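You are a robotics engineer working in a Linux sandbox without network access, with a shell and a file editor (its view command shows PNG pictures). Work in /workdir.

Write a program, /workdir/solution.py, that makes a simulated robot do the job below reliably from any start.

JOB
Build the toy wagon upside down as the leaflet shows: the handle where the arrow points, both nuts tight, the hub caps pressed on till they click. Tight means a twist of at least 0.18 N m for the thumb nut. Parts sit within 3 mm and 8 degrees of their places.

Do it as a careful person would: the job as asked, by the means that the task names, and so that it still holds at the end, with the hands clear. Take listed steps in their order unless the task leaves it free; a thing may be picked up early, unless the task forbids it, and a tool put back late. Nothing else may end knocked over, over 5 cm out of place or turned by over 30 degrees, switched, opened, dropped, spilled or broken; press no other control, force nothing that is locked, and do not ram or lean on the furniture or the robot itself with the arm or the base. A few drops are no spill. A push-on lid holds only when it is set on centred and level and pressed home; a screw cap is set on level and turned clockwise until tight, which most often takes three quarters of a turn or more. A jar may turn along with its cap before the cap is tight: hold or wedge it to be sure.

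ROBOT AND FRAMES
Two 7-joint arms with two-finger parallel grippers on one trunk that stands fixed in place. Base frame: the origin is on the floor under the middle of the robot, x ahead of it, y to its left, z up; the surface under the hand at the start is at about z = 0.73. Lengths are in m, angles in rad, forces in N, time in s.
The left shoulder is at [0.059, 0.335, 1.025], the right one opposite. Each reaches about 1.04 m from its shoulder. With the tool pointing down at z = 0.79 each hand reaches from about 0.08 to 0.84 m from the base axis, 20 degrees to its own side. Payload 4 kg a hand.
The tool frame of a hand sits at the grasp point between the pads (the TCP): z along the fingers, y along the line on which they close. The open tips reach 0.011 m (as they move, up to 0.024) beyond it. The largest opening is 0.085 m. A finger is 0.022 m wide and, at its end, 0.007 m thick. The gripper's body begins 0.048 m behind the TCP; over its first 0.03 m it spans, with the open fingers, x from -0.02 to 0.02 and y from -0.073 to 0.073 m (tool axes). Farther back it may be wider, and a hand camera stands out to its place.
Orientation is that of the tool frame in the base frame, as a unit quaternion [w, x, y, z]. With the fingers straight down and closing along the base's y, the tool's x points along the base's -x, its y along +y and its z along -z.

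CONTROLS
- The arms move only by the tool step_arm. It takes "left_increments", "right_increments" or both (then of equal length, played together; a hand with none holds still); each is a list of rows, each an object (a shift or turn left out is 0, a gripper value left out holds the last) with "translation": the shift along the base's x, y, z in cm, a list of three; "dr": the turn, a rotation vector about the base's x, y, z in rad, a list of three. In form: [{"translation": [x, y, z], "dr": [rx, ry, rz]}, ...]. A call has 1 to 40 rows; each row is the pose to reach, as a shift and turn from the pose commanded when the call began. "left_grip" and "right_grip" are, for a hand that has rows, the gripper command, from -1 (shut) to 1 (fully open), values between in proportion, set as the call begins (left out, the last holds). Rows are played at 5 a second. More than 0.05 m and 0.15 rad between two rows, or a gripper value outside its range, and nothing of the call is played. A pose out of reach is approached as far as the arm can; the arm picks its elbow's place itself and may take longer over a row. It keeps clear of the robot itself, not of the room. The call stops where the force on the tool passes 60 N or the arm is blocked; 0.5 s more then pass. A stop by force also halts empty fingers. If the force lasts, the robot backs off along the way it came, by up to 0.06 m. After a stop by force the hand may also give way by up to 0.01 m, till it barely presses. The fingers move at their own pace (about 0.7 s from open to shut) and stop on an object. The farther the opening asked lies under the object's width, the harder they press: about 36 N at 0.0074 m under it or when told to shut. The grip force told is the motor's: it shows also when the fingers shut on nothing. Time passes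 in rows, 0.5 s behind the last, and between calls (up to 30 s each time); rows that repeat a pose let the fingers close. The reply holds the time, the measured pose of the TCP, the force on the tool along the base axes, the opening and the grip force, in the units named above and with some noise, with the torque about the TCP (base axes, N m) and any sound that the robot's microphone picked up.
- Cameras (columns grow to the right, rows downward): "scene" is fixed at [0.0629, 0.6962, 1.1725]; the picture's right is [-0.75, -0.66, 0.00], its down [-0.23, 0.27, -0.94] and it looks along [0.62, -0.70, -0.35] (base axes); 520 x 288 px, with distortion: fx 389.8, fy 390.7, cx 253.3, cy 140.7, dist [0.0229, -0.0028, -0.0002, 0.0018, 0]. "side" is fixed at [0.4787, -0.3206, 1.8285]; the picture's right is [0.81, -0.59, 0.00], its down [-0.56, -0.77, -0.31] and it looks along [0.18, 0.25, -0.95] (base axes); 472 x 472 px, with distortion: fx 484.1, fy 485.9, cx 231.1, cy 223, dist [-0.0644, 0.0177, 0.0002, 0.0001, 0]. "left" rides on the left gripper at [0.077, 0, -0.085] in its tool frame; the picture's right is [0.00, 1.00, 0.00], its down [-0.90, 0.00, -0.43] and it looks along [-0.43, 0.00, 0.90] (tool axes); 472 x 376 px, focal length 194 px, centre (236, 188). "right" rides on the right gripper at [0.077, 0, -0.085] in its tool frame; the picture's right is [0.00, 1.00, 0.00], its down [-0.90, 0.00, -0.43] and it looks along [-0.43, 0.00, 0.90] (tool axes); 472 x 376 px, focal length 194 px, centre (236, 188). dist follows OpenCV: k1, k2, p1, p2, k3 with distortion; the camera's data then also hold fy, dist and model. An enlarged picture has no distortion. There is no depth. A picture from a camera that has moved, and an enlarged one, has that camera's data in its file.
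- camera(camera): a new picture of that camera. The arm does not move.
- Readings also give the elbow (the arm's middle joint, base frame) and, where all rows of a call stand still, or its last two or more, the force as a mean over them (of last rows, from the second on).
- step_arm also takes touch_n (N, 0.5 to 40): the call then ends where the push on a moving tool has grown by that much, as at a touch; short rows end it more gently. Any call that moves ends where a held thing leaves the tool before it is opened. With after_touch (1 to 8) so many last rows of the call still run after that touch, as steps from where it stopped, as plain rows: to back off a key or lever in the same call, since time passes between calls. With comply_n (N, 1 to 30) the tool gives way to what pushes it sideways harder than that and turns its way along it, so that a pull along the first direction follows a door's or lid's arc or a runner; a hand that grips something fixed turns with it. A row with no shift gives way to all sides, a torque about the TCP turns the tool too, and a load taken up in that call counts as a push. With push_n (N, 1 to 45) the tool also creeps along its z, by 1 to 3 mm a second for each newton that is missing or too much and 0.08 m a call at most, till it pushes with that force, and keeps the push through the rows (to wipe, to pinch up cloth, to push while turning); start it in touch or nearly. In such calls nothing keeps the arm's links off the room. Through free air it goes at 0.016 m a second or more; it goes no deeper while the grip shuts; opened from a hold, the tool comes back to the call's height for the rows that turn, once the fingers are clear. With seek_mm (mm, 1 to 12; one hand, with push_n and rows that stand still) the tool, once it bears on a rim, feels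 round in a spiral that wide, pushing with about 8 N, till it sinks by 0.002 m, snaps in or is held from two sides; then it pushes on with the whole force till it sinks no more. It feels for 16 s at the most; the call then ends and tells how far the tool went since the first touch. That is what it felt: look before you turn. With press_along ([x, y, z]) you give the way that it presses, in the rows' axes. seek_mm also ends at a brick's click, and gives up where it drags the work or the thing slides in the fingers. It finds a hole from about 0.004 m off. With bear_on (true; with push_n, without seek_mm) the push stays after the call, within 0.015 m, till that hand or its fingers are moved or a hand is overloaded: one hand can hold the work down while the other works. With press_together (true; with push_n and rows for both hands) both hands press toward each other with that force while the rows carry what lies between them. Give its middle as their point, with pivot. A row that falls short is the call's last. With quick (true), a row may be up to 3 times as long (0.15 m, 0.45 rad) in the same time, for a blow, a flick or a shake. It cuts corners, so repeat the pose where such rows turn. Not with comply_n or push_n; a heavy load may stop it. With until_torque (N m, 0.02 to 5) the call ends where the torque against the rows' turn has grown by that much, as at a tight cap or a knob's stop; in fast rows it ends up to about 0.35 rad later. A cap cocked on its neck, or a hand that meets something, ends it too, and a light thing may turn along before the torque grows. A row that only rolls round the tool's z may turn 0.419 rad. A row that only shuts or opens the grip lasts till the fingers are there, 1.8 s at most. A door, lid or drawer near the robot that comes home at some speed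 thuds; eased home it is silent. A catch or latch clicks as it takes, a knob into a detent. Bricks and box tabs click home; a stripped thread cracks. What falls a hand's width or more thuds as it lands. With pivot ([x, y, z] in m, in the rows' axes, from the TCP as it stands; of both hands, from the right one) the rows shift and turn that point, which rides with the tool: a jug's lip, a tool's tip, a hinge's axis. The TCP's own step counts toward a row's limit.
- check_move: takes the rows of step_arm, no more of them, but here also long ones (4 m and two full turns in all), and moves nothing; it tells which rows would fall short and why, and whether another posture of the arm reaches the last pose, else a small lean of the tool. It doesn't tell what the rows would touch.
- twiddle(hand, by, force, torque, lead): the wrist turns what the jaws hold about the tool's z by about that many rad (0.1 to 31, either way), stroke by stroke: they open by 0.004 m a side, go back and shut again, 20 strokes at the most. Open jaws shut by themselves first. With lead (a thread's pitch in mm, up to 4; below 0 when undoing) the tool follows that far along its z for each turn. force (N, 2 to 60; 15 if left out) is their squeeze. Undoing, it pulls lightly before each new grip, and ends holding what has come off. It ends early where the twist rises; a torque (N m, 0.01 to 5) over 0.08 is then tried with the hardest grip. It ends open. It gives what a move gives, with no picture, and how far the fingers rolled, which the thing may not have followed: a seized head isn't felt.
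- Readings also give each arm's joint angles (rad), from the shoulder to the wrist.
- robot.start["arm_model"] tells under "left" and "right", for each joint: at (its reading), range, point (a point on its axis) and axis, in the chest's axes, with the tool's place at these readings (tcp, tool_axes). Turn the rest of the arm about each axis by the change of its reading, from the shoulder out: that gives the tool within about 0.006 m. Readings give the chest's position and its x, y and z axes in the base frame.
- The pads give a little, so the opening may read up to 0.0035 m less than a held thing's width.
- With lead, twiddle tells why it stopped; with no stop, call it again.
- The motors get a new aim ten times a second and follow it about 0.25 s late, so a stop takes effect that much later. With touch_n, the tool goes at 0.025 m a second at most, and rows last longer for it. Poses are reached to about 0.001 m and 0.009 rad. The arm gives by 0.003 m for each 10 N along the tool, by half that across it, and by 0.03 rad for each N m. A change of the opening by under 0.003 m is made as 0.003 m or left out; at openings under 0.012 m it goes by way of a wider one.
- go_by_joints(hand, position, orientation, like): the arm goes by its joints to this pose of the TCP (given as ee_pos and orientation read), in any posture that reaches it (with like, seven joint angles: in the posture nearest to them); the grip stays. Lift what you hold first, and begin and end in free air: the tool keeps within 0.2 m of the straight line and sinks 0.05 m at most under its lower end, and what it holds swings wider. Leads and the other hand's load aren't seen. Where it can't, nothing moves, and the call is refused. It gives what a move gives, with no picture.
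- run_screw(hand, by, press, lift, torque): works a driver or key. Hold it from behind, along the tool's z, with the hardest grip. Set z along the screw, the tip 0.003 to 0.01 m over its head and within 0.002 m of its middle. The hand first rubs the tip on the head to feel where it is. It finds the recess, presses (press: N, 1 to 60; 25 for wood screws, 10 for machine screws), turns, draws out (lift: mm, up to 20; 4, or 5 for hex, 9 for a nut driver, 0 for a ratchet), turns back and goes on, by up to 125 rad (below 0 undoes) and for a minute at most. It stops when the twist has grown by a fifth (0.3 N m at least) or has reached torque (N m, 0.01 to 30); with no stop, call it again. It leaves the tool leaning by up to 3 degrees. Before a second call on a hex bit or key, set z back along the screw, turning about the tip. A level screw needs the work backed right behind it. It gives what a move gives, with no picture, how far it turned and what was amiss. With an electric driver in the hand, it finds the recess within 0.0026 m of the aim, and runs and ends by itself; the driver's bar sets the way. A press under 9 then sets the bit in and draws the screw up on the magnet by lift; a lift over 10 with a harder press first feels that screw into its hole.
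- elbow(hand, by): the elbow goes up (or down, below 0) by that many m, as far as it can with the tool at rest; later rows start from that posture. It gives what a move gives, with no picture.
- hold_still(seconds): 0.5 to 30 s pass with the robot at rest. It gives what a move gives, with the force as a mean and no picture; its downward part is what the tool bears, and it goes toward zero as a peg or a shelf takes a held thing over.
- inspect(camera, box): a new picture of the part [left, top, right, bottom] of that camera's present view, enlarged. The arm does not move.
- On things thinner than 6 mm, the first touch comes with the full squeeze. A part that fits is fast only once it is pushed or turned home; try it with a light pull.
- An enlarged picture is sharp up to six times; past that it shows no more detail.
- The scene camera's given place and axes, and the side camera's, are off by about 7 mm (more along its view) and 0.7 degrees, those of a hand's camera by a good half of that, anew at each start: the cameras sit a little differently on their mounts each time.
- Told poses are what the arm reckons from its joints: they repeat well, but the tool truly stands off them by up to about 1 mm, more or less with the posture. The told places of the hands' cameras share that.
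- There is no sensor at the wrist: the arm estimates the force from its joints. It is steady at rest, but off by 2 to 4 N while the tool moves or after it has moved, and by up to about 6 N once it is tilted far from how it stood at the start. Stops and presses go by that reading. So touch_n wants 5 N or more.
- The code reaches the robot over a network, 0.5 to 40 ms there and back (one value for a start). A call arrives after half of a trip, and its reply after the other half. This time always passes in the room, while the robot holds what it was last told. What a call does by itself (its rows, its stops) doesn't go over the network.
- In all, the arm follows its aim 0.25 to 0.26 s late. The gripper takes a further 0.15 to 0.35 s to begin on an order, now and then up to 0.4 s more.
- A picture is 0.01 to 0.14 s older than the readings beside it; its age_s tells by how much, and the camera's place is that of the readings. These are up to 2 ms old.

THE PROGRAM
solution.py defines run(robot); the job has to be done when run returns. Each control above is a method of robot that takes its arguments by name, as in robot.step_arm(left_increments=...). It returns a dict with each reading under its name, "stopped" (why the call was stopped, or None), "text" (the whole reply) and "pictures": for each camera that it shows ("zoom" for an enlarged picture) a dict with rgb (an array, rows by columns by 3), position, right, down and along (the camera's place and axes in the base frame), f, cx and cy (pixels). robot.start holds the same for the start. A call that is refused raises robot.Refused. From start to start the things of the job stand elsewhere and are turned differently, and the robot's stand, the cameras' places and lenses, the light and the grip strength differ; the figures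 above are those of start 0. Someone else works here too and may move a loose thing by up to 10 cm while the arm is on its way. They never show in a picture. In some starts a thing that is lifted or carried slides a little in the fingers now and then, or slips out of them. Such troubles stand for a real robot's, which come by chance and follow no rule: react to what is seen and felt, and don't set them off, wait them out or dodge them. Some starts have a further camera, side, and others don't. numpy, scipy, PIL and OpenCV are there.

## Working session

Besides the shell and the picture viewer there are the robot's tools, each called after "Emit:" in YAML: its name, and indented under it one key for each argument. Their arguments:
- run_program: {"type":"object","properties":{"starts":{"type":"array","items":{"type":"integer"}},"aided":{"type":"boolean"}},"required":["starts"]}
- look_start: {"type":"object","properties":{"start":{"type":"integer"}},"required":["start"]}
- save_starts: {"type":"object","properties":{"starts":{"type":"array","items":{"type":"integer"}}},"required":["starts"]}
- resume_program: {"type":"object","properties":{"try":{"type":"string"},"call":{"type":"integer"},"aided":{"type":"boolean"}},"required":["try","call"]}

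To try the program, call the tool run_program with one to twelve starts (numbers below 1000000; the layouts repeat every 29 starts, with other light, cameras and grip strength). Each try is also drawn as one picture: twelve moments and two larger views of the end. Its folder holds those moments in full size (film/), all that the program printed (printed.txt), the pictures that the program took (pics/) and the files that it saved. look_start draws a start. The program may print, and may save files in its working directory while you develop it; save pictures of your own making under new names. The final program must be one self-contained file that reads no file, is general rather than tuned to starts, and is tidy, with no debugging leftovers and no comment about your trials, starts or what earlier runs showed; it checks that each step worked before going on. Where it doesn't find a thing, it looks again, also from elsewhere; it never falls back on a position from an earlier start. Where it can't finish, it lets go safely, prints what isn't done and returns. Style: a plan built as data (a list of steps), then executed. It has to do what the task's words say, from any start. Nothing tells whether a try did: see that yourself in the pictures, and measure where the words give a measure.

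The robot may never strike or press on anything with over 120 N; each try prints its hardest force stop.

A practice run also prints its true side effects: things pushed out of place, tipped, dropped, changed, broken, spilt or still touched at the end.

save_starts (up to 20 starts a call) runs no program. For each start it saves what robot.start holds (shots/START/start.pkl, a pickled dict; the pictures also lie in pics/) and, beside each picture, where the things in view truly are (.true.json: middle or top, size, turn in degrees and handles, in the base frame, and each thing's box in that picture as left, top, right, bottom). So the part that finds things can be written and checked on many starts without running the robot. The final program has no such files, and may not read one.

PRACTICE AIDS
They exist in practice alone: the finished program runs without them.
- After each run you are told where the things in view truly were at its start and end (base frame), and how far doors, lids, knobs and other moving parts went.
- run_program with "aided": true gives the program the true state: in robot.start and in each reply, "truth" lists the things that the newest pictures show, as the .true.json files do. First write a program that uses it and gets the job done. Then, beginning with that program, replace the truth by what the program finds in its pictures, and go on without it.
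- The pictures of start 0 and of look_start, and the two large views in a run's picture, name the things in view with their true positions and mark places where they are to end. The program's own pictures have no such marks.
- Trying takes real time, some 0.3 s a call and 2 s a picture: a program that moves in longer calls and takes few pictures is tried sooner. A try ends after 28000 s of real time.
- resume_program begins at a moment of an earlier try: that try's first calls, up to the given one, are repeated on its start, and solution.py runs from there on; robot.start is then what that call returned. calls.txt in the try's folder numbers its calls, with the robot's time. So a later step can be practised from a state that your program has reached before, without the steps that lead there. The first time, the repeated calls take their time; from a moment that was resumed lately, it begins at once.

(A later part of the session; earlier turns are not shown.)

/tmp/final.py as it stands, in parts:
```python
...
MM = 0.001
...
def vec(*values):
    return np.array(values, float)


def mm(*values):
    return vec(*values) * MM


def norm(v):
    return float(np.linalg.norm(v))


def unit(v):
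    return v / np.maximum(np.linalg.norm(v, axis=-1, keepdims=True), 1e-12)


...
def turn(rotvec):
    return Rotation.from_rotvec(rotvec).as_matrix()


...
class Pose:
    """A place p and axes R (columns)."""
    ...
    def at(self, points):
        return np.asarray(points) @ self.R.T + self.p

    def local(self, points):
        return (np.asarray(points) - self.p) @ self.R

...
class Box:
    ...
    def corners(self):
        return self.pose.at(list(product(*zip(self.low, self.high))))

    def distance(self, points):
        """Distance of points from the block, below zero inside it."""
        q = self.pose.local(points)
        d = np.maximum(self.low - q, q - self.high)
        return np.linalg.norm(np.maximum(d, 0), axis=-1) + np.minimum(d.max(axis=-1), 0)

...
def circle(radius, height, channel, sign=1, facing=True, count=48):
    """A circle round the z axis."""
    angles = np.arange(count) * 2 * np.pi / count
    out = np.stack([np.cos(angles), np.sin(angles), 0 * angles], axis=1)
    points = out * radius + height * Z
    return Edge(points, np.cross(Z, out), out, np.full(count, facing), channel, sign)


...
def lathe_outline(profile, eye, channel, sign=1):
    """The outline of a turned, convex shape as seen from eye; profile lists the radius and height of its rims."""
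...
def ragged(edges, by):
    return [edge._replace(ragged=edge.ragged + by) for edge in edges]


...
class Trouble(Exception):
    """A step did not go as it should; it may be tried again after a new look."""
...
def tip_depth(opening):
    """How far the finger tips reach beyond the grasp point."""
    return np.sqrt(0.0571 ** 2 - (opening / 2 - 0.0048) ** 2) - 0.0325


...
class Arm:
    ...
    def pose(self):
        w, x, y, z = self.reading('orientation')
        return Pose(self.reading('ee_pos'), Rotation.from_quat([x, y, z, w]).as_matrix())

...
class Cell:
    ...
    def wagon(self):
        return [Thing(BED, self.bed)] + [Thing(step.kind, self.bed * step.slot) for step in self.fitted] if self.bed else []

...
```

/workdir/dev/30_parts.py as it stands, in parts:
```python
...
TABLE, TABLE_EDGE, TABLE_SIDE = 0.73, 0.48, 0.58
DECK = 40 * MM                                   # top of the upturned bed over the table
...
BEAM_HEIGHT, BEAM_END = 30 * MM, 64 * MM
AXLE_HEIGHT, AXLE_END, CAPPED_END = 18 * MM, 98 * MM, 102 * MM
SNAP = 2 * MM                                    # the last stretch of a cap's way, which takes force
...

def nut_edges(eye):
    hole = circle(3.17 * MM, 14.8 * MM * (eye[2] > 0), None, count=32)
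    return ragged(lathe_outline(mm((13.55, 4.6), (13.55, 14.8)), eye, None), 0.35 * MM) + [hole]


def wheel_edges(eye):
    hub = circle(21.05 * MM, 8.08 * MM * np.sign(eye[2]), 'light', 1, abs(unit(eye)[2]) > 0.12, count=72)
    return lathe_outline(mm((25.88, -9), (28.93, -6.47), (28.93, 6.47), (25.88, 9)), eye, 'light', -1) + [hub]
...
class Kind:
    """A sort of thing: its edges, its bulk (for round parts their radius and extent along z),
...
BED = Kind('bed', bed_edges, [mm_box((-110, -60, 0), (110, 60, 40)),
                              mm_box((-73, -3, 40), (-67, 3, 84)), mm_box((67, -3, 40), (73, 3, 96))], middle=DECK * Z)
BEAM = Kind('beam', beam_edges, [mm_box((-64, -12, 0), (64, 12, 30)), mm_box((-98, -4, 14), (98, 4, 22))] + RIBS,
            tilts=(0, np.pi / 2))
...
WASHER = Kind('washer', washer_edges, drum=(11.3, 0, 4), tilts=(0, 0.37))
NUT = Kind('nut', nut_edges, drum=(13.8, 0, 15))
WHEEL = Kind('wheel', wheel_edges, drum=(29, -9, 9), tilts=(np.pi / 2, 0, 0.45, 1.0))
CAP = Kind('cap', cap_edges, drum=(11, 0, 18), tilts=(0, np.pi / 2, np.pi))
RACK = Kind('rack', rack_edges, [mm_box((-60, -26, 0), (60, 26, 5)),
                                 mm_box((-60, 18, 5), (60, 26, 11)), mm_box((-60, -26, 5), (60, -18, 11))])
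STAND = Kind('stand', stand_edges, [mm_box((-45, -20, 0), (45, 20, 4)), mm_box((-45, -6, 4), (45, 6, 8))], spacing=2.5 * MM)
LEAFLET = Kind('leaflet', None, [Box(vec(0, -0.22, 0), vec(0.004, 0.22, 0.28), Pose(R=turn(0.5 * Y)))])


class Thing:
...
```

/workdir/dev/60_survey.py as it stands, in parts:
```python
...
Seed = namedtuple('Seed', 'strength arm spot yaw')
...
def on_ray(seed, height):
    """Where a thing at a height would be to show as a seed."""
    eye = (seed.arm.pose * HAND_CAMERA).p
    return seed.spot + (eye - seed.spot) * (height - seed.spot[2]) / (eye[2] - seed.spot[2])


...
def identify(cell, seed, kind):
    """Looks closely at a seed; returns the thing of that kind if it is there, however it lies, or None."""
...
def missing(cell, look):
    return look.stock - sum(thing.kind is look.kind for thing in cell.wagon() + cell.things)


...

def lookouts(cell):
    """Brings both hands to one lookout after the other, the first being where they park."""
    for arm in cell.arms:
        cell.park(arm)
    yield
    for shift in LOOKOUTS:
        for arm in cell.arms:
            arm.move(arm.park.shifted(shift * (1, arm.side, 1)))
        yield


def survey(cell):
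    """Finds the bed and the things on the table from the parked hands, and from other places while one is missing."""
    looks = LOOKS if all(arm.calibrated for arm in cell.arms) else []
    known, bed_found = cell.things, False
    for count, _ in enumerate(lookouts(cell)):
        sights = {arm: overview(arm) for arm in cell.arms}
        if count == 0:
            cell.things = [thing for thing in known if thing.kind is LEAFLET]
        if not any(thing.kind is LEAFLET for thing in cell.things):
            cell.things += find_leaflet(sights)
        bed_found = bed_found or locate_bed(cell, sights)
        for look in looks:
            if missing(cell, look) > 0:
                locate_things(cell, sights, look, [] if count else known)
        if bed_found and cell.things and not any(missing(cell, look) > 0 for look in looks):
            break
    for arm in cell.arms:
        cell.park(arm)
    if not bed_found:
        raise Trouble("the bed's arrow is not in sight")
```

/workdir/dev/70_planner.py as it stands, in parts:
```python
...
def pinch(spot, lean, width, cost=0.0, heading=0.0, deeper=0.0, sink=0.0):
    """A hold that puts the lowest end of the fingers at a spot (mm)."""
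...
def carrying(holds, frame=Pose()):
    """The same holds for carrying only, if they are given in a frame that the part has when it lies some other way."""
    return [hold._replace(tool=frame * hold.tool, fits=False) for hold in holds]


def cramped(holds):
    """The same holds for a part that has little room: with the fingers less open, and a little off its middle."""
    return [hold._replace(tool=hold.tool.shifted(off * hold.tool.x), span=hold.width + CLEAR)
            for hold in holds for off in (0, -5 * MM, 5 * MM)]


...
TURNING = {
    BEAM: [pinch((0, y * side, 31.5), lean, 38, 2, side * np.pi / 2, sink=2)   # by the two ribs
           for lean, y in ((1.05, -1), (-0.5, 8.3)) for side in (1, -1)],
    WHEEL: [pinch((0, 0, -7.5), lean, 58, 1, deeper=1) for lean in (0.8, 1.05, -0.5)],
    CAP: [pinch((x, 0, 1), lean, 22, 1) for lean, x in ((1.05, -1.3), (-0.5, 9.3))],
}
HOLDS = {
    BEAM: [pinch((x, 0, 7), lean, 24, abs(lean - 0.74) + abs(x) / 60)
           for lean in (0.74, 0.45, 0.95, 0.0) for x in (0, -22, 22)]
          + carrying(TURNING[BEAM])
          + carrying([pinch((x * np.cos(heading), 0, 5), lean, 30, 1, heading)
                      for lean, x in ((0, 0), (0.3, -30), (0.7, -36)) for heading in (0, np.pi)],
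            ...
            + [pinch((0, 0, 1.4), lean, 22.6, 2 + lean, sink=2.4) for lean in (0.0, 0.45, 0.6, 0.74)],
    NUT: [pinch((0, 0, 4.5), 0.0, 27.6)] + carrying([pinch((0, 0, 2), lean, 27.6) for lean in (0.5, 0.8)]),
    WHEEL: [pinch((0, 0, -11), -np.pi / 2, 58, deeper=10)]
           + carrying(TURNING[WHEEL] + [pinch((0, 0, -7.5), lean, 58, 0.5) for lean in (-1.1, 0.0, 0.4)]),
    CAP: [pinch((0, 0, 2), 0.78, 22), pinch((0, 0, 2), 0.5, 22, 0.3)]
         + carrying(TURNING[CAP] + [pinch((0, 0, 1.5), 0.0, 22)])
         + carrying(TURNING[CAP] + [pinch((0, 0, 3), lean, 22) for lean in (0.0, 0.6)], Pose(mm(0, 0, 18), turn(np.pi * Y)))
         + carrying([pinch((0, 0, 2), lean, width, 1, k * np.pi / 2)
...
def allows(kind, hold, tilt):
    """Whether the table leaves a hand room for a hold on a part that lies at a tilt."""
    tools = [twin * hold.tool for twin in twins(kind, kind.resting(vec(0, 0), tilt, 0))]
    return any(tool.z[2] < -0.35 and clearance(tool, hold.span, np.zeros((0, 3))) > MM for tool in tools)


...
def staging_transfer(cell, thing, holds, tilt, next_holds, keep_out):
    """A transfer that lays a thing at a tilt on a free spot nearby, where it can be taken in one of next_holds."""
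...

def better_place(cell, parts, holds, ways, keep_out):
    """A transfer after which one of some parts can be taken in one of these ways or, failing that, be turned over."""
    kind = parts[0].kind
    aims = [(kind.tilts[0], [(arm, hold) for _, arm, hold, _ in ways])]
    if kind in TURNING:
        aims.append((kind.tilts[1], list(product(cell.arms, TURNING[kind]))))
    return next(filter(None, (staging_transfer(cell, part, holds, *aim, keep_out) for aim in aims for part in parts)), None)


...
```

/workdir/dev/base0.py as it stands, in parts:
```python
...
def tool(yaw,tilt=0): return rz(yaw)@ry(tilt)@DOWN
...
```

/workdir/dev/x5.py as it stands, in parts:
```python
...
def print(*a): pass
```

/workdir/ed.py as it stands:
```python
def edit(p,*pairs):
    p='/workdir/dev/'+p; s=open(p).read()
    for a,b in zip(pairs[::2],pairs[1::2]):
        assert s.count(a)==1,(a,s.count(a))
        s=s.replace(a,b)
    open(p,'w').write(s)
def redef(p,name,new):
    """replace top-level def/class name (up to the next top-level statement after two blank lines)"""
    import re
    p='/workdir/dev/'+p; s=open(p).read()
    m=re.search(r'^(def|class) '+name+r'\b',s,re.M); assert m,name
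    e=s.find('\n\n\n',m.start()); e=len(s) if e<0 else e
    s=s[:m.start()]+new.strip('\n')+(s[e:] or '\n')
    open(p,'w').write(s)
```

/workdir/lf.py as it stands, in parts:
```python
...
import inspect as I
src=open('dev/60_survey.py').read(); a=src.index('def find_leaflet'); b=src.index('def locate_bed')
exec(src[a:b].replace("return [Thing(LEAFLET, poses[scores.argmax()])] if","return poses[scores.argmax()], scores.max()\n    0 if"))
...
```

```bash
cd /workdir && python - <<'E'
from ed import *
redef('30_parts.py','nut_edges','''
def nut_edges(eye):
    above, below = unit(eye)[2] > 0.25, unit(eye)[2] < -0.25
    holes = [circle(3.17 * MM, 14.8 * MM, None, facing=above, count=32), circle(4.35 * MM, 0, None, facing=below, count=24)]
    collar = circle(7.65 * MM, 0.3 * MM, None, facing=below, count=24)
    return ragged(lathe_outline(mm((13.55, 4.6), (13.55, 14.8)), eye, None) + [collar], 0.35 * MM) + holes
''')
edit('30_parts.py', "NUT = Kind('nut', nut_edges, drum=(13.8, 0, 15))", "NUT = Kind('nut', nut_edges, drum=(13.8, 0, 15), tilts=(0, np.pi / 2, np.pi))",
"""Pose(R=turn(0.5 * Y)))])
""", """Pose(R=turn(0.5 * Y)))])
SMALL = (WASHER, NUT, CAP)
""",
"AXLE_HEIGHT, AXLE_END, CAPPED_END =", "BEAM_TOP = TABLE + DECK + BEAM_HEIGHT            # of a fitted beam, over the floor\nAXLE_HEIGHT, AXLE_END, CAPPED_END =")
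redef('60_survey.py','lies','''
def fitted_beams(cell):
    return [thing for thing in cell.wagon() if thing.kind is BEAM]


def lies(cell, seed, kind):
    """How a thing can lie at a seed, on the table or on what else is there: its tilts, each with its floor."""
    things = cell.wagon() + cell.things
    shelves = [box for thing in things if kind in HOLDS and thing.kind in (BED, RACK, STAND) for box in thing.boxes
               if box.high[2] <= DECK and box.distance(on_ray(seed, TABLE + box.high[2])) < MM]
    top = TABLE + max((box.high[2] for box in shelves), default=0)
    bottom = TABLE + max((box.high[2] for box in shelves if box.low[2] == 0), default=0)   # past rails and ridges
    if kind is WASHER and not any(box.distance(on_ray(seed, top)) < kind.radius and box.corners()[:, 2].max() > top + MM
                                  for thing in things for box in thing.boxes):
        ways = [(0.0, top)]   # there is nothing for it to lean on
    else:
        ways = [(tilt, top if abs(np.sin(tilt)) < 0.1 else bottom) for tilt in kind.tilts]
    foot = on_ray(seed, BEAM_TOP + kind.middle[2]) - kind.middle[2] * Z
    perched = kind in SMALL and any(beam.boxes[0].distance(foot) < 8 * MM for beam in fitted_beams(cell))
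    return ways + [(tilt, BEAM_TOP) for tilt in kind.tilts if perched]
''')
edit('60_survey.py', '''def lookouts(cell):''', '''def search_beams(cell, look):
    """Looks for a missing small part along the tops of the fitted beams, where its colour doesn't give it away."""
    for beam, x in product(fitted_beams(cell), (-56, -40, -24, 24, 40, 56)):
        spot = beam.pose.at(vec(x * MM, 0, BEAM_HEIGHT) + look.kind.middle)
        if missing(cell, look) > 0 and all(norm(thing.middle - spot) > 0.025 for thing in cell.things):
            arm = min(cell.arms, key=lambda arm: norm(arm.pose.p - spot))
            cell.things += filter(None, [identify(cell, Seed(1, arm, spot, 0), look.kind)])


def lookouts(cell):''',
'''        raise Trouble("the bed's arrow is not in sight")
''','''        raise Trouble("the bed's arrow is not in sight")
    for look in looks:
        if look.kind in SMALL:
            search_beams(cell, look)
''')
s=open('dev/70_planner.py').read()
a=s.index("    CAP: [pinch((0, 0, 2), 0.78, 22)"); b=s.index("}\n",a)
s=s[:a]+"""    CAP: [pinch((0, 0, 2), 0.78, 22), pinch((0, 0, 2), 0.5, 22, 0.3)]
         + carrying(TURNING[CAP] + [pinch((0, 0, 1.5), 0.0, 22)]) + tumbled(CAP),
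"""+s[b:]
open('dev/70_planner.py','w').write(s)
edit('70_planner.py',
"""    NUT: [pinch((0, 0, 4.5), 0.0, 27.6)] + carrying([pinch((0, 0, 2), lean, 27.6) for lean in (0.5, 0.8)]),
""","""    NUT: [pinch((0, 0, 4.5), 0.0, 27.6)]
         + carrying(TURNING[NUT] + [pinch((0, 0, 2), lean, 27.6) for lean in (0.5, 0.8)]) + tumbled(NUT),
""",
"""    WHEEL: [pinch((0, 0, -7.5), lean, 58, 1, deeper=1)""", """    NUT: [pinch((x, 0, 1.2), lean, 27.6, 1) for lean, x in ((1.05, 0.8), (-0.5, 6.9))],
    WHEEL: [pinch((0, 0, -7.5), lean, 58, 1, deeper=1)""",
'''def cramped(holds):''','''def tumbled(kind):
    """Holds for carrying a nut or a cap that stands on its head or lies on its side."""
    radius, _, height = kind.drum / MM
    on_head = TURNING[kind] + [pinch((0, 0, 3), lean, 2 * radius) for lean in (0.0, 0.6)]
    on_side = [pinch((0, 0, 2), lean, width, 1, k * np.pi / 2)
               for lean in (0.0, 0.5, 0.8) for k, width in enumerate(2 * (2 * radius, height))]
    return (carrying(on_head, Pose(mm(0, 0, height), turn(np.pi * Y)))
            + carrying(on_side, Pose(mm(-radius, 0, height / 2), turn(np.pi / 2 * Y))))


def cramped(holds):''')
redef('70_planner.py','better_place','''
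def better_place(cell, parts, holds, next_holds, keep_out):
    """A transfer after which one of some parts can be taken in one of next_holds or, failing that, be turned over."""
    kind = parts[0].kind
    aims = [(kind.tilts[0], next_holds)]
    if kind in TURNING:
        aims.append((kind.tilts[1], list(product(cell.arms, TURNING[kind]))))
    return next(filter(None, (staging_transfer(cell, part, holds, *aim, keep_out) for aim in aims for part in parts)), None)
''')
E
grep -n "carrying(\[pinch((0, 0, 2), lean, width" -B3 -A3 dev_bak_030/70_planner.py; python - <<'E'
exec(open('/workdir/mock.py').read())
for k in (CAP,NUT):
    for h in HOLDS[k]: print(k.name,h.width*1000,h.cost,[allows(k,h,t) for t in k.tilts],h.tool.local(k.middle+(2.2*MM*Z if k is NUT else 0))*1000,'tip %.1f'%(1000*tip_depth(h.width)))
E
```

```text
52-    CAP: [pinch((0, 0, 2), 0.78, 22), pinch((0, 0, 2), 0.5, 22, 0.3)]
53-         + carrying(TURNING[CAP] + [pinch((0, 0, 1.5), 0.0, 22)])
54-         + carrying(TURNING[CAP] + [pinch((0, 0, 3), lean, 22) for lean in (0.0, 0.6)], Pose(mm(0, 0, 18), turn(np.pi * Y)))
55:         + carrying([pinch((0, 0, 2), lean, width, 1, k * np.pi / 2)
56-                     for lean in (0.0, 0.5) for k, width in enumerate((22, 18, 22, 18))], Pose(mm(-11, 0, 9), turn(np.pi / 2 * Y))),
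57-}
58-CLEAR = 6 * MM        # how far each finger stands off a part before it is gripped
cap 22.0 0.0 [True, False, False] [-6.08  0.   19.29] tip 24.3
cap 22.0 0.3 [True, False, False] [-7.64  0.   18.12] tip 24.3
cap 22.0 1 [True, True, False] [-3.41  0.   21.41] tip 24.3
cap 22.0 1 [True, True, False] [-1.   0.  21.7] tip 24.3
cap 22.0 0.0 [True, False, False] [ 0.    0.   16.76] tip 24.3
cap 22.0 1 [False, True, True] [-3.41  0.   21.41] tip 24.3
cap 22.0 1 [False, True, True] [-1.   0.  21.7] tip 24.3
cap 22.0 0.0 [False, False, True] [ 0.    0.   18.26] tip 24.3
cap 22.0 0.0 [False, False, True] [-7.61  0.   19.31] tip 24.3
cap 22.0 1 [False, True, False] [ 0.    0.   15.26] tip 24.3
cap 18.000000000000004 1 [False, True, False] [ 0.    0.   15.45] tip 24.4
cap 22.0 1 [False, True, False] [-0.    0.   15.26] tip 24.3
cap 18.000000000000004 1 [False, True, False] [-0.   -0.   15.45] tip 24.4
cap 22.0 1 [False, True, False] [-6.69  0.   16.36] tip 24.3
cap 18.000000000000004 1 [False, True, False] [-6.69  0.   16.55] tip 24.4
cap 22.0 1 [False, True, False] [-6.69  0.   16.36] tip 24.3
cap 18.000000000000004 1 [False, True, False] [-6.69 -0.   16.55] tip 24.4
cap 22.0 1 [False, True, False] [-4.54  0.   17.99] tip 24.3
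cap 18.000000000000004 1 [False, True, False] [-4.54  0.   18.17] tip 24.4
cap 22.0 1 [False, True, False] [-4.54 -0.   17.99] tip 24.3
cap 18.000000000000004 1 [False, True, False] [-4.54 -0.   18.17] tip 24.4
nut 27.6 0.0 [True, False, False] [ 0.    0.   18.69] tip 23.9
nut 27.6 1 [True, True, False] [-4.02  0.   18.96] tip 23.9
nut 27.6 1 [True, True, False] [ 0.87  0.   19.73] tip 23.9
nut 27.6 0.0 [True, False, False] [-7.31  0.   17.13] tip 23.9
nut 27.6 0.0 [True, False, False] [-5.48  0.   18.52] tip 23.9
nut 27.6 1 [False, True, True] [-7.84  0.   21.15] tip 23.9
nut 27.6 1 [False, True, True] [ 2.98  0.   23.6 ] tip 23.9
nut 27.6 0.0 [False, False, True] [ 0.    0.   21.59] tip 23.9
nut 27.6 0.0 [False, False, True] [-9.7   0.   21.99] tip 23.9
nut 27.6 1 [False, True, False] [-2.2   0.   12.09] tip 23.9
nut 15.0 1 [False, True, False] [-0.   -2.2  12.74] tip 24.5
nut 27.6 1 [False, True, False] [ 2.2  -0.   12.09] tip 23.9
nut 15.0 1 [False, True, False] [ 0.    2.2  12.74] tip 24.5
nut 27.6 1 [False, True, False] [-7.27  0.   12.48] tip 23.9
nut 15.0 1 [False, True, False] [-5.34 -2.2  14.18] tip 24.5
nut 27.6 1 [False, True, False] [-3.41 -0.   14.59] tip 23.9
nut 15.0 1 [False, True, False] [-5.34  2.2  14.18] tip 24.5
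nut 27.6 1 [False, True, False] [-4.07  0.   14.09] tip 23.9
nut 15.0 1 [False, True, False] [-2.54 -2.2  16.31] tip 24.5
nut 27.6 1 [False, True, False] [-1.   -0.   17.24] tip 23.9
nut 15.0 1 [False, True, False] [-2.54  2.2  16.31] tip 24.5
```

```bash
cd /workdir && ls && wc -l dev/*.py solution.py && cat build.py
```

```text
build.py
dev
dev_bak_027
dev_bak_030
dr.py
ed.py
fv.py
iv.py
lay.py
lf.py
lg.py
li.py
lint.py
mock.py
mont.py
pics
plan.py
pu.py
refit.py
rf.py
rs.py
rs2.py
rs3.py
runs
sh2.sh
shapefit.py
shots
show.sh
sl.py
so.py
solution.py
solution_031.bak
st.py
start0
tr.sh
tv.py
v.sh
    99 dev/10_math.py
   257 dev/20_vision.py
   172 dev/30_parts.py
   193 dev/40_arm.py
   155 dev/50_cell.py
   245 dev/60_survey.py
   204 dev/70_planner.py
   471 dev/80_skills.py
   108 dev/90_run.py
    39 dev/base0.py
    61 dev/base1.py
    28 dev/e1.py
    40 dev/e2.py
    26 dev/e3.py
   161 dev/harness.py
    18 dev/x1.py
    16 dev/x2.py
    30 dev/x3.py
    16 dev/x4.py
    40 dev/x5.py
    31 dev/x6.py
    50 dev/x7.py
  1872 solution.py
  4332 total
"""build.py [final] [truth] [resume=RUN:index] [exp=file]"""
import sys,glob,pickle
a=dict((x.split('=',1)+[1])[:2] for x in sys.argv[1:])
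src=''.join(open(f).read() for f in sorted(glob.glob('/workdir/dev/[0-9][0-9]_*.py')))
if 'final' not in a:
    res=None
    if 'resume' in a:
        run,i=a['resume'].split(':'); C=pickle.load(open(f'/workdir/runs/{run}/log.pkl','rb'))['checkpoints']
        res=C[int(i)] if i.lstrip('-').isdigit() else next(c for c in C if c['step']==i.replace('_',' '))
        print('resume',run,'call',res['call'],res['step'])
    src+=f"\n\nRESUME = {res!r}\nTRUTH_SURVEY = {'truth' in a}\nFAST = {'fast' in a}\n"+open('/workdir/dev/harness.py').read()
    if 'exp' in a: src+=open('/workdir/dev/'+a['exp']).read()
compile(src,'solution.py','exec')
open(a.get('out','/workdir/solution.py'),'w').write(src)
```

```bash
cd /workdir && cat dev/80_skills.py
```

```text
# ---------------------------------------------------------------- handling parts

# How far a held part may be off, along and about the tool's axes: as gripped, and if it has slid.
GRIPPED = vec(1.5 * MM, 0.7 * MM, 1.5 * MM, 0.006, 0.006, 0.006)
SLID = vec(6 * MM, 0.7 * MM, 6 * MM, 0.02, 0.2, 0.02)
HOVER = 45 * MM
ASIDE = sorted((0.03 * vec(*steps) for steps in product(range(-4, 5), range(-4, 5), range(3))), key=norm)


def sight(cell, arm, thing, spread, reach=4 * MM):
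    """Fits a thing from the nearest place that shows it well, without turning the hand."""
    points, boxes, here = outline_points(thing.kind.edges, thing.pose), cell.neighbours(thing), arm.pose
    cloud = np.concatenate([cell.cloud(), cell.other(arm).cloud])
    best = (cell.in_sight(arm, here, points, boxes) + 0.1, None)
    for shift in ASIDE:
        if best[0] > 1 - 3 * norm(shift):
            break
        tool = here.shifted(shift)
        score = cell.in_sight(arm, tool, points, boxes) - 3 * norm(shift)
        if score > best[0] and arm.ease(tool) > 0 and cell.room(arm, tool, cloud) > 12 * MM:
            best = (score, tool)
    if best[1] is not None:
        cell.travel(arm, best[1])
    return fit_shape([cell.picture(arm, points, reach + 2 * MM, boxes)], thing.kind.edges, thing.pose, spread, reach)


def trusted(fit, kind):
    if fit.support < GOOD_FIT:
        raise Trouble(f'the {kind.name} is not where it was seen')
    return fit.pose


def close_look(cell, transfer):
    """Where the thing to be taken truly lies; if it lies otherwise than it seemed from afar, that is noted."""
    arm, thing, kind = transfer.arm, transfer.thing, transfer.thing.kind
    fit = sight(cell, arm, Thing(kind, transfer.pose), lying_spread(kind, transfer.pose), 8 * MM)
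    cell.things = [other for other in cell.things if other is not thing]
    found = fit.support < 0.8 and thing.seed and identify(cell, Seed(1, arm, thing.middle, thing.pose.yaw), kind)
    if found and (fit.support < GOOD_FIT or max(twin.z @ fit.pose.z for twin in twins(kind, found.pose)) < 0.99):
        cell.things.append(Thing(kind, found.pose, thing.seed))
        raise Trouble(f'the {kind.name} lies otherwise than it seemed')
    cell.misses += [thing] * (fit.support < GOOD_FIT)
    return trusted(fit, kind)


def grasp(cell, transfer):
    """Shuts the fingers on a thing in the planned hold; returns its pose once they have centred it."""
    arm, kind, hold = transfer.arm, transfer.thing.kind, transfer.hold
    arm.grip(min(hold.span + 8 * MM * (kind is WHEEL), OPEN))
    cell.travel(arm, (transfer.pose * hold.tool).shifted(HOVER * Z))
    pose = close_look(cell, transfer)
    tool = pose * hold.tool
    if norm(arm.pose.p - tool.p - HOVER * Z) > 0.015:
        cell.travel(arm, tool.shifted(HOVER * Z))
    if arm.creep(tool.shifted((HOVER - 5 * MM) * Z), tool.shifted(4 * MM * Z)) or arm.creep(tool.shifted(-hold.sink * pose.z)):
        raise Trouble(f'the fingers met something on the way to the {kind.name}')
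    arm.grip(0)
    if abs(arm.opening - hold.width + 1.5 * MM) > 4 * MM:
        raise Trouble(f'the fingers did not close on the {kind.name}')
    return pose.shifted((arm.pose.p - tool.p) @ arm.pose.y * arm.pose.y)


def pick(cell, transfer):
    arm = transfer.arm
    arm.source = grasp(cell, transfer)
    arm.width = arm.opening
    arm.load = Thing(transfer.thing.kind, arm.pose.inverse() * arm.source)
    arm.move(arm.pose.shifted(20 * MM * Z), 0.05)


def check_load(cell, arm):
    """Looks how the part now sits in the fingers."""
    kind, tool = arm.load.kind, arm.pose
    pose, axes, arm.load = tool * arm.load.pose, arm.load.pose.R, None
    view = cell.picture(arm, outline_points(kind.edges, pose), 7 * MM)
    fit = None
    for spread, reach in ((GRIPPED, 2 * MM), (SLID, 7 * MM)):
        trial = fit_shape([view], kind.edges, pose, own_spread(kind, spread, axes), reach)
        fit = trial if fit is None or trial.support > fit.support + 0.22 else fit
    arm.load = Thing(kind, tool.inverse() * (pose if fit.support < GOOD_FIT else fit.pose))
    if fit.support < GOOD_FIT:
        raise Trouble(f'the {kind.name} sits askew in the fingers')


def let_go(arm, away=Z):
    """Opens the fingers a little and draws them clear."""
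    arm.load = None
    arm.grip(min(arm.opening + 2 * CLEAR + 2 * MM, OPEN))
    arm.move(arm.pose.shifted(35 * MM * away), 0.06)


def set_down(cell, arm, target):
    """Puts the held part on the table."""
    cell.travel(arm, (target * arm.load.pose.inverse()).shifted(25 * MM * Z))
    with suppress(Trouble):
        check_load(cell, arm)
    tool = target * arm.load.pose.inverse()
    arm.creep(tool.shifted(20 * MM * Z), tool, touch=6)
    cell.things.append(Thing(arm.load.kind, target))
    let_go(arm)


def carry_out(cell, transfer):
    pick(cell, transfer)
    set_down(cell, transfer.arm, transfer.target)
    cell.park(transfer.arm)


# ---------------------------------------------------------------- bringing the bed within reach

WORKPLACE = upright(vec(0.598, -0.015, TABLE))


def bed_in_reach(bed, slack=1.0):
    return norm(bed.p - WORKPLACE.p) < 15 * MM * slack and abs(bed.yaw) < 0.1 * slack


def towed(bed, end):
    """The poses that the bed goes through when one bolt is drawn straight to its spot at the workplace."""
    bolt = BOLT_X[end] * X
    start, goal = bed.at(bolt), WORKPLACE.at(bolt)
    trail = -np.sign(bolt[0]) * 0.17 * X   # the point that follows the bolt like a trailer's axle
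    poses = [bed]
    for spot in np.linspace(start, goal, int(norm(goal - start) / 0.01) + 2)[1:]:
        yaw = bearing((spot - poses[-1].at(bolt + trail)) * np.sign(bolt[0]))
        poses.append(upright(spot, yaw) * Pose(-bolt))
    return poses


def tows(bed):
    """The bolts to draw, one after the other, to bring the bed to the workplace, each with the bed's way."""
    found = []
    while not bed_in_reach(bed) and len(found) < 4:
        off = {end: norm(bed.at(x * X) - WORKPLACE.at(x * X)) for end, x in BOLT_X.items()}
        end = 'rear' if off['rear'] > 0.02 and bed.at(BOLT_X['rear'] * X)[0] > 0.54 else max(off, key=off.get)
        found.append((end, towed(bed, end)))
        bed = found[-1][1][-1]
    return found


def slide_bed(cell, end):
    """Draws the bed by one of its bolts to the workplace."""
    bolt, cloud = BOLT_X[end] * X, np.concatenate([thing.cloud for thing in cell.things])
    options = []
    for arm, hold in product(cell.arms, BOLT_HOLDS):
        tools = [hold.tool.shifted(bed.at(bolt)) for bed in (cell.bed, WORKPLACE)]
        ease = min(arm.ease(tool.shifted(h * Z)) for tool in tools for h in (0, 0.07))
        if ease > 0 and min(clearance(tool, 0.03, cloud) for tool in arm.path(*tools, 0.02) + tools) > 10 * MM:
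            options.append((ease - hold.cost - 0.2 * abs(arm.wrist_joints(tools[0])[2]), arm, hold))
    if not options:
        raise Trouble('no hand can take the bed by a bolt')
    _, arm, hold = max(options, key=lambda option: option[0])
    arm.grip(0.03)
    cell.travel(arm, hold.tool.shifted(cell.bed.at(bolt) + 0.06 * Z))
    cell.bed = flat(trusted(sight(cell, arm, Thing(BED, cell.bed), ON_TABLE), BED))
    arm.move(hold.tool.shifted(cell.bed.at(bolt) + 0.06 * Z))
    arm.move(hold.tool.shifted(cell.bed.at(bolt)), 0.06)
    arm.grip(0)
    arm.move(hold.tool.shifted(WORKPLACE.at(bolt)), 0.05)
    cell.bed = towed(cell.bed, end)[-1]
    let_go(arm)
    survey(cell)


def haul(cell, transfer):
    """Slides the partly built wagon over the table."""
    if transfer is None:
        raise Trouble('no hand can move the wagon')
    arm, beam = transfer.arm, grasp(cell, transfer)
    arm.move(transfer.target.shifted((beam.p - transfer.target.p) * Z) * beam.inverse() * arm.pose, 0.04)
    cell.bed = flat(transfer.target * transfer.pose.inverse() * cell.bed)
    let_go(arm)
    survey(cell)


# ---------------------------------------------------------------- fitting parts

STAND_OFF = 8 * MM     # how far off the wagon a helping hand comes down
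TIGHT = 0.3            # N m
DRAG = 3 * MM          # how far the arm gives when a part rubs on its axle
GIVE = 0.8 * MM        # how far a hand's aim lies beyond what it presses sideways, for each newton
WHEEL_SAG = 0.4 * MM   # how far a wheel hangs below the middle of its axle
BEAM_EDGE = 12 * MM * X   # where the handle leaves its beam
SPINNING_HAND = np.concatenate([drum_cloud(0.077, -0.083, 0.024), drum_cloud(0.107, -0.3, -0.083)])
ON_WAGON = vec(3 * MM, 3 * MM, 0.7 * MM, 0.005, 0.005, 0.03)


def landmark(step):
    """The part of the wagon by which a step's part is lined up: its kind, its pose on the bed, and its spread."""
    if step.kind is WHEEL:
        return BEAM, Step(BEAM, step.end).slot, ON_WAGON
    if step.kind is CAP:
        return WHEEL, Step(WHEEL, step.end, step.side).slot, vec(2 * MM, 3 * MM, 2 * MM, 0.03, 0.03, 0.03)
    return BED, Pose(), ON_TABLE


def line_up(cell, arm, step, slot):
    """Brings the held part just before its bolt or axle, and returns where its slot is as this camera sees it."""
    def before(slot, lead=LEAD_IN):
        return slot.shifted((step.travel + lead) * slot.z) * arm.load.pose.inverse()

    cell.travel(arm, before(cell.bed * slot))
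    kind, place, spread = landmark(step)
    pose = trusted(sight(cell, arm, Thing(kind, cell.bed * place), own_spread(kind, spread)), kind)
    if kind is WHEEL:
        off = pose.p + WHEEL_SAG * Z - cell.bed.at(place.p)
        seen = (cell.bed * slot).shifted(off - off @ cell.bed.y * cell.bed.y)
    else:
        seen = pose * place.inverse() * slot
    if norm(arm.pose.p - before(seen).p) > 0.015:
        cell.travel(arm, before(seen))
    check_load(cell, arm)
    arm.creep(before(seen, 6 * MM))
    return seen


def push_on(cell, arm, step, slot, short):
    """Slides the held part along its bolt or axle till it is short of its place by so much."""
    slot = line_up(cell, arm, step, slot)
    tool, way = slot.shifted(short * slot.z) * arm.load.pose.inverse(), step.travel - short
    beyond = DRAG if step.side or step.kind is NUT else 0
    met = arm.creep(tool.shifted((way + 2 * MM) * slot.z), tool.shifted(-beyond * slot.z), touch=6, step=min(way / 3, 4 * MM))
    left = (arm.pose.p - tool.p) @ slot.z
    if left > min((0.2 if met and step.kind is not NUT else 0.6) * way, 6 * MM):
        arm.move(tool.shifted((way + LEAD_IN) * slot.z), 0.05)
        raise Trouble(f'the {step} stuck {left / MM:.0f} mm short')


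def brace(cell, arm, tools, way, keep_off):
    """Brings an arm's shut fingers just before the wagon, to go on along a way, at the best of some poses."""
    cloud = cell.cloud()

    def score(tool):
        before = tool.shifted(-STAND_OFF * way)
        ease = min(arm.ease(tool), arm.ease(before.shifted(0.04 * Z)))
        room = ease > 0 and min(clearance(before, 0, cloud) / (5 * MM), clearance(tool, 0, keep_off) / (25 * MM), 1)
        return ease + 2 * room if room > 0.3 else -1

    tool = max(tools, key=score)
    if score(tool) < 0:
        raise Trouble(f'the {arm.name} hand has no room to hold the wagon')
    arm.grip(0)
    cell.travel(arm, tool.shifted(-STAND_OFF * way))
    return tool


def hold_down(cell, arm, step):
    """Presses the bed onto the table, away from the nut that the other hand is to turn."""
    away = -np.sign(BOLT_X[step.end])
    tools = [cell.bed * pinch((away * x, arm.side * 42, DECK / MM), lean, 0, heading=heading - arm.side * np.pi / 2).tool
             for x in (30, 10, 96) for lean in (0.8, 0.6, 1.0) for heading in (0, 0.35, -0.35, 0.7, -0.7)]
    tool = brace(cell, arm, tools, -Z, cell.other(arm).pose.at(SPINNING_HAND))
    if not arm.creep(tool.shifted(-12 * MM * Z), touch=6, step=2 * MM):
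        raise Trouble('the fingers did not meet the bed')
    arm.play([arm.pose] * 8, push_n=14, press_along=[0, 0, -1], bear_on=True)


def back_up(cell, arm, end):
    """Stands an arm's shut fingers just beyond its own end of an axle."""
    cap = Step(CAP, end, arm.name)
    length = CAPPED_END + SNAP * (cap not in cell.fast) if cap in cell.fitted else AXLE_END
    spot = vec(BOLT_X[end], arm.side * (length + PAD + 1 * MM), DECK + AXLE_HEIGHT - 12 * MM) / MM
    tool = cell.bed * pinch(spot, 0.0, 0, heading=arm.side * np.pi / 2).tool
    arm.creep(brace(cell, arm, [tool], -arm.side * cell.bed.y, cell.other(arm).cloud))


def oppose(cell, arm, step):
    """Stands the other hand at the far end of a step's axle."""
    if arm.side * arm.pose.p[1] < 0.05:
        cell.travel(arm, arm.park)
    back_up(cell, cell.other(arm), step.end)


def stand_back(cell, arm):
    arm.move(arm.pose.shifted(12 * MM * arm.side * cell.bed.y), 0.05)


def tighten(cell, arm, step):
    """Screws down the nut between the fingers while the other hand keeps the bed from turning along."""
    helper, arm.load = cell.other(arm), None
    hold_down(cell, helper, step)
    for _ in range(5):
        stopped = cell.call('twiddle', hand=arm.name, by=25, torque=TIGHT, lead=PITCH / MM)['stopped']
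        if stopped:
            break
    arm.move(arm.pose.shifted(0.04 * Z))
    arm.play(arm.path(arm.pose, Pose(arm.park.p, arm.pose.R), 0.04))
    arm.straighten()
    helper.play([helper.pose.shifted(k * 0.015 * Z) for k in (1, 2, 3)])
    if 'torque asked' not in str(stopped):
        raise Trouble(f'the {step} did not come tight')
    cell.fast.add(step)


def squeeze(cell, step):
    """With a hand at each end of an axle, presses ever harder till its loose cap clicks."""
    (left, right), clicks = cell.arms, cell.clicks
    for force in (15, 22, 29, 36, 45):
        stopped = cell.call('step_arm', **left.rows([left.pose] * 7), **right.rows([right.pose] * 7), push_n=force,
                            press_together=True, pivot=list((left.pose.p - right.pose.p) / 2))['stopped']
        if stopped or cell.clicks > clicks:
            break
    apart = [t * (GIVE * force + 12 * MM) * cell.bed.y for t in np.linspace(0.1, 1, 10)]
    cell.call('step_arm', **left.rows([left.pose.shifted(d) for d in apart]),
              **right.rows([right.pose.shifted(-d) for d in apart]))
    if cell.clicks == clicks:
        raise Trouble(f'the {step} did not click')
    cell.fast.add(step)


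def lay_on(cell, arm, step, slot):
    push_on(cell, arm, step, slot, step.drop)
    cell.fitted.append(step)
    let_go(arm)


def screw_on(cell, arm, step, slot):
    push_on(cell, arm, step, slot, THREAD)
    cell.fitted.append(step)
    tighten(cell, arm, step)


def slide_on(cell, arm, step, slot):
    oppose(cell, arm, step)
    lay_on(cell, arm, step, slot)
    stand_back(cell, cell.other(arm))


def press_on(cell, arm, step, slot):
    oppose(cell, arm, step)
    clicks = cell.clicks
    push_on(cell, arm, step, slot, SNAP + 1 * MM)
    cell.fitted.append(step)
    let_go(arm, unit(Z + (cell.bed * slot).z))
    if cell.clicks > clicks:
        cell.fast.add(step)
        stand_back(cell, cell.other(arm))
    else:
        back_up(cell, arm, step.end)
        squeeze(cell, step)


SEATING = {BEAM: lay_on, HANDLE: lay_on, WASHER: lay_on, NUT: screw_on, WHEEL: slide_on, CAP: press_on}


def loose(cell, kind):
    parts = [thing for thing in cell.things if thing.kind is kind]
    if not parts:
        raise Trouble(f'no {kind.name} is in sight')
    return parts


def candidates(cell, step):
    """The loose parts that may serve for a step, and the ways to fit them; one that bars these has to go first."""
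    parts = loose(cell, step.kind)
    for part in [None] + parts:
        ways = fittings(cell, step, part)
        if ways:
            return [part] if part else parts, ways
    raise Trouble(f'no hand can reach the place of the {step}')


def relocate(cell, parts, ways):
    """Lays one of some parts where it is better taken; a wagon that hems it in is first slid off it."""
    kind, room = parts[0].kind, wagon_room(cell.bed)
    staging = better_place(cell, parts, HOLDS[kind], ways, room)
    siding = None if staging else next(filter(None, (making_room(cell, part) for part in parts)), None)
    if siding:
        haul(cell, siding)
        parts = loose(cell, kind)
        staging = better_place(cell, parts, HOLDS[kind], ways, room)
    staging = staging or better_place(cell, parts, cramped(HOLDS[kind]), ways, room)
    if staging is None:
        raise Trouble(f'no hand can take the {kind.name}')
    carry_out(cell, staging)
    survey(cell)


def take_part(cell, step):
    """Takes the handiest part for a step, if need be by way of better spots; returns the transfer."""
    for _ in range(4):
        parts, ways = candidates(cell, step)
        steady = [part for part in parts if part.kind.drum is not None or part.pose.z[2] > 0.995]
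        transfers = list(filter(None, (direct_transfer(cell, part, ways) for part in steady)))
        if transfers:
            transfer = max(transfers, key=lambda transfer: transfer.score)
            pick(cell, transfer)
            return transfer
        relocate(cell, parts, ways)
        prepare(cell)
    raise Trouble(f'no hand can take the {step.kind.name} the right way')


def fit_part(cell, step):
    transfer = take_part(cell, step)
    arm, slot = transfer.arm, cell.bed.inverse() * transfer.target
    for last_try in (False, False, True):
        try:
            return SEATING[step.kind](cell, arm, step, slot)
        except Trouble:
            if arm.load and not step.side:
                arm.move(arm.pose.shifted(0.05 * Z), 0.05)   # well off the bolt, however the part has slid
            if last_try or not arm.load:
                raise


def mend(cell, step, pose):
    """Finishes a step whose part is on its bolt or axle, but not home."""
    if step.kind is CAP:
        for arm in cell.arms:
            back_up(cell, arm, step.end)
        return squeeze(cell, step)
    cell.fitted.remove(step)
    transfer = direct_transfer(cell, Thing(step.kind, pose), fittings(cell, step))
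    cell.fitted.append(step)
    if transfer is None:
        raise Trouble(f'the {step} is not home, and no hand can take it')
    arm = transfer.arm
    if step.side:
        oppose(cell, arm, step)
    held = grasp(cell, transfer)
    if step.kind is NUT:
        return tighten(cell, arm, step)
    slot = max(twins(step.kind, transfer.target), key=lambda twin: np.trace(twin.R.T @ held.R))
    home = Pose(held.p - ((held.p - slot.p) @ slot.z + DRAG) * slot.z, slot.R)
    arm.creep(home * held.inverse() * arm.pose, touch=6, step=2 * MM)
    let_go(arm)
    if step.side:
        stand_back(cell, cell.other(arm))


def examine(cell, step):
    """Looks for a step's part on the wagon, from several places if it ought to be there; returns its pose, or None."""
    kind, place, expected = step.kind, cell.bed * step.slot, step in cell.fitted
    priors = [place.shifted(out * place.z) for out in np.arange(0, min(step.travel, 0.03), 4 * MM)]
    if kind is HANDLE:   # until its nut is tight it droops over the beam's edge
        priors += [place.turned(droop * place.y, place.at(BEAM_EDGE)) for droop in (0.04, 0.08, 0.12)]
        priors += [priors[-1].shifted(out * Z) for out in np.arange(4, 20, 4) * MM]
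    points = np.concatenate([outline_points(kind.edges, prior) for prior in priors])
    spread = own_spread(kind, vec(0.7 * MM, 0.7 * MM, 3 * MM, 0.02, 0.02, 0.1))
    for _ in lookouts(cell):
        views = []
        for arm in cell.arms:
            if step.side in (None, arm.name):
                views.append(cell.picture(arm, points, 5 * MM, cell.neighbours(Thing(kind, place))))
                views[-1].camera = views[-1].camera.shifted(-arm.bias)
        fit = max((fit_shape(views, kind.edges, prior, spread, 0) for prior in priors),
                  key=lambda fit: fit.support - 10 * norm(fit.pose.p - place.p))
        seen = fit.support > (0.66 if expected else 0.75)
        if seen or not expected:
            break
    for arm in cell.arms:
        cell.park(arm)
    return fit.pose if seen else None


def is_home(cell, step, pose):
    """Whether a part that shows at a pose on the wagon needs nothing more; its nut will bring a washer down."""
    if pose is None or step.kind in (NUT, CAP) and step not in cell.fast:
        return False
    place = cell.bed * step.slot
    turned = step.kind.drum is None and abs(wrap(pose.yaw - place.yaw)) > 0.1
    seat = BEAM_EDGE * (step.kind is HANDLE)
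    return step.kind is WASHER or norm(pose.at(seat) - place.at(seat)) < 3 * MM and not turned


def wagon_room(bed):
    """The space that the finished wagon and the hands at its axles need."""
    return [mm_box((-125, -125, -5), (125, 125, 100)).moved(bed), mm_box((0, -70, -5), (330, 70, 100)).moved(bed)]
```

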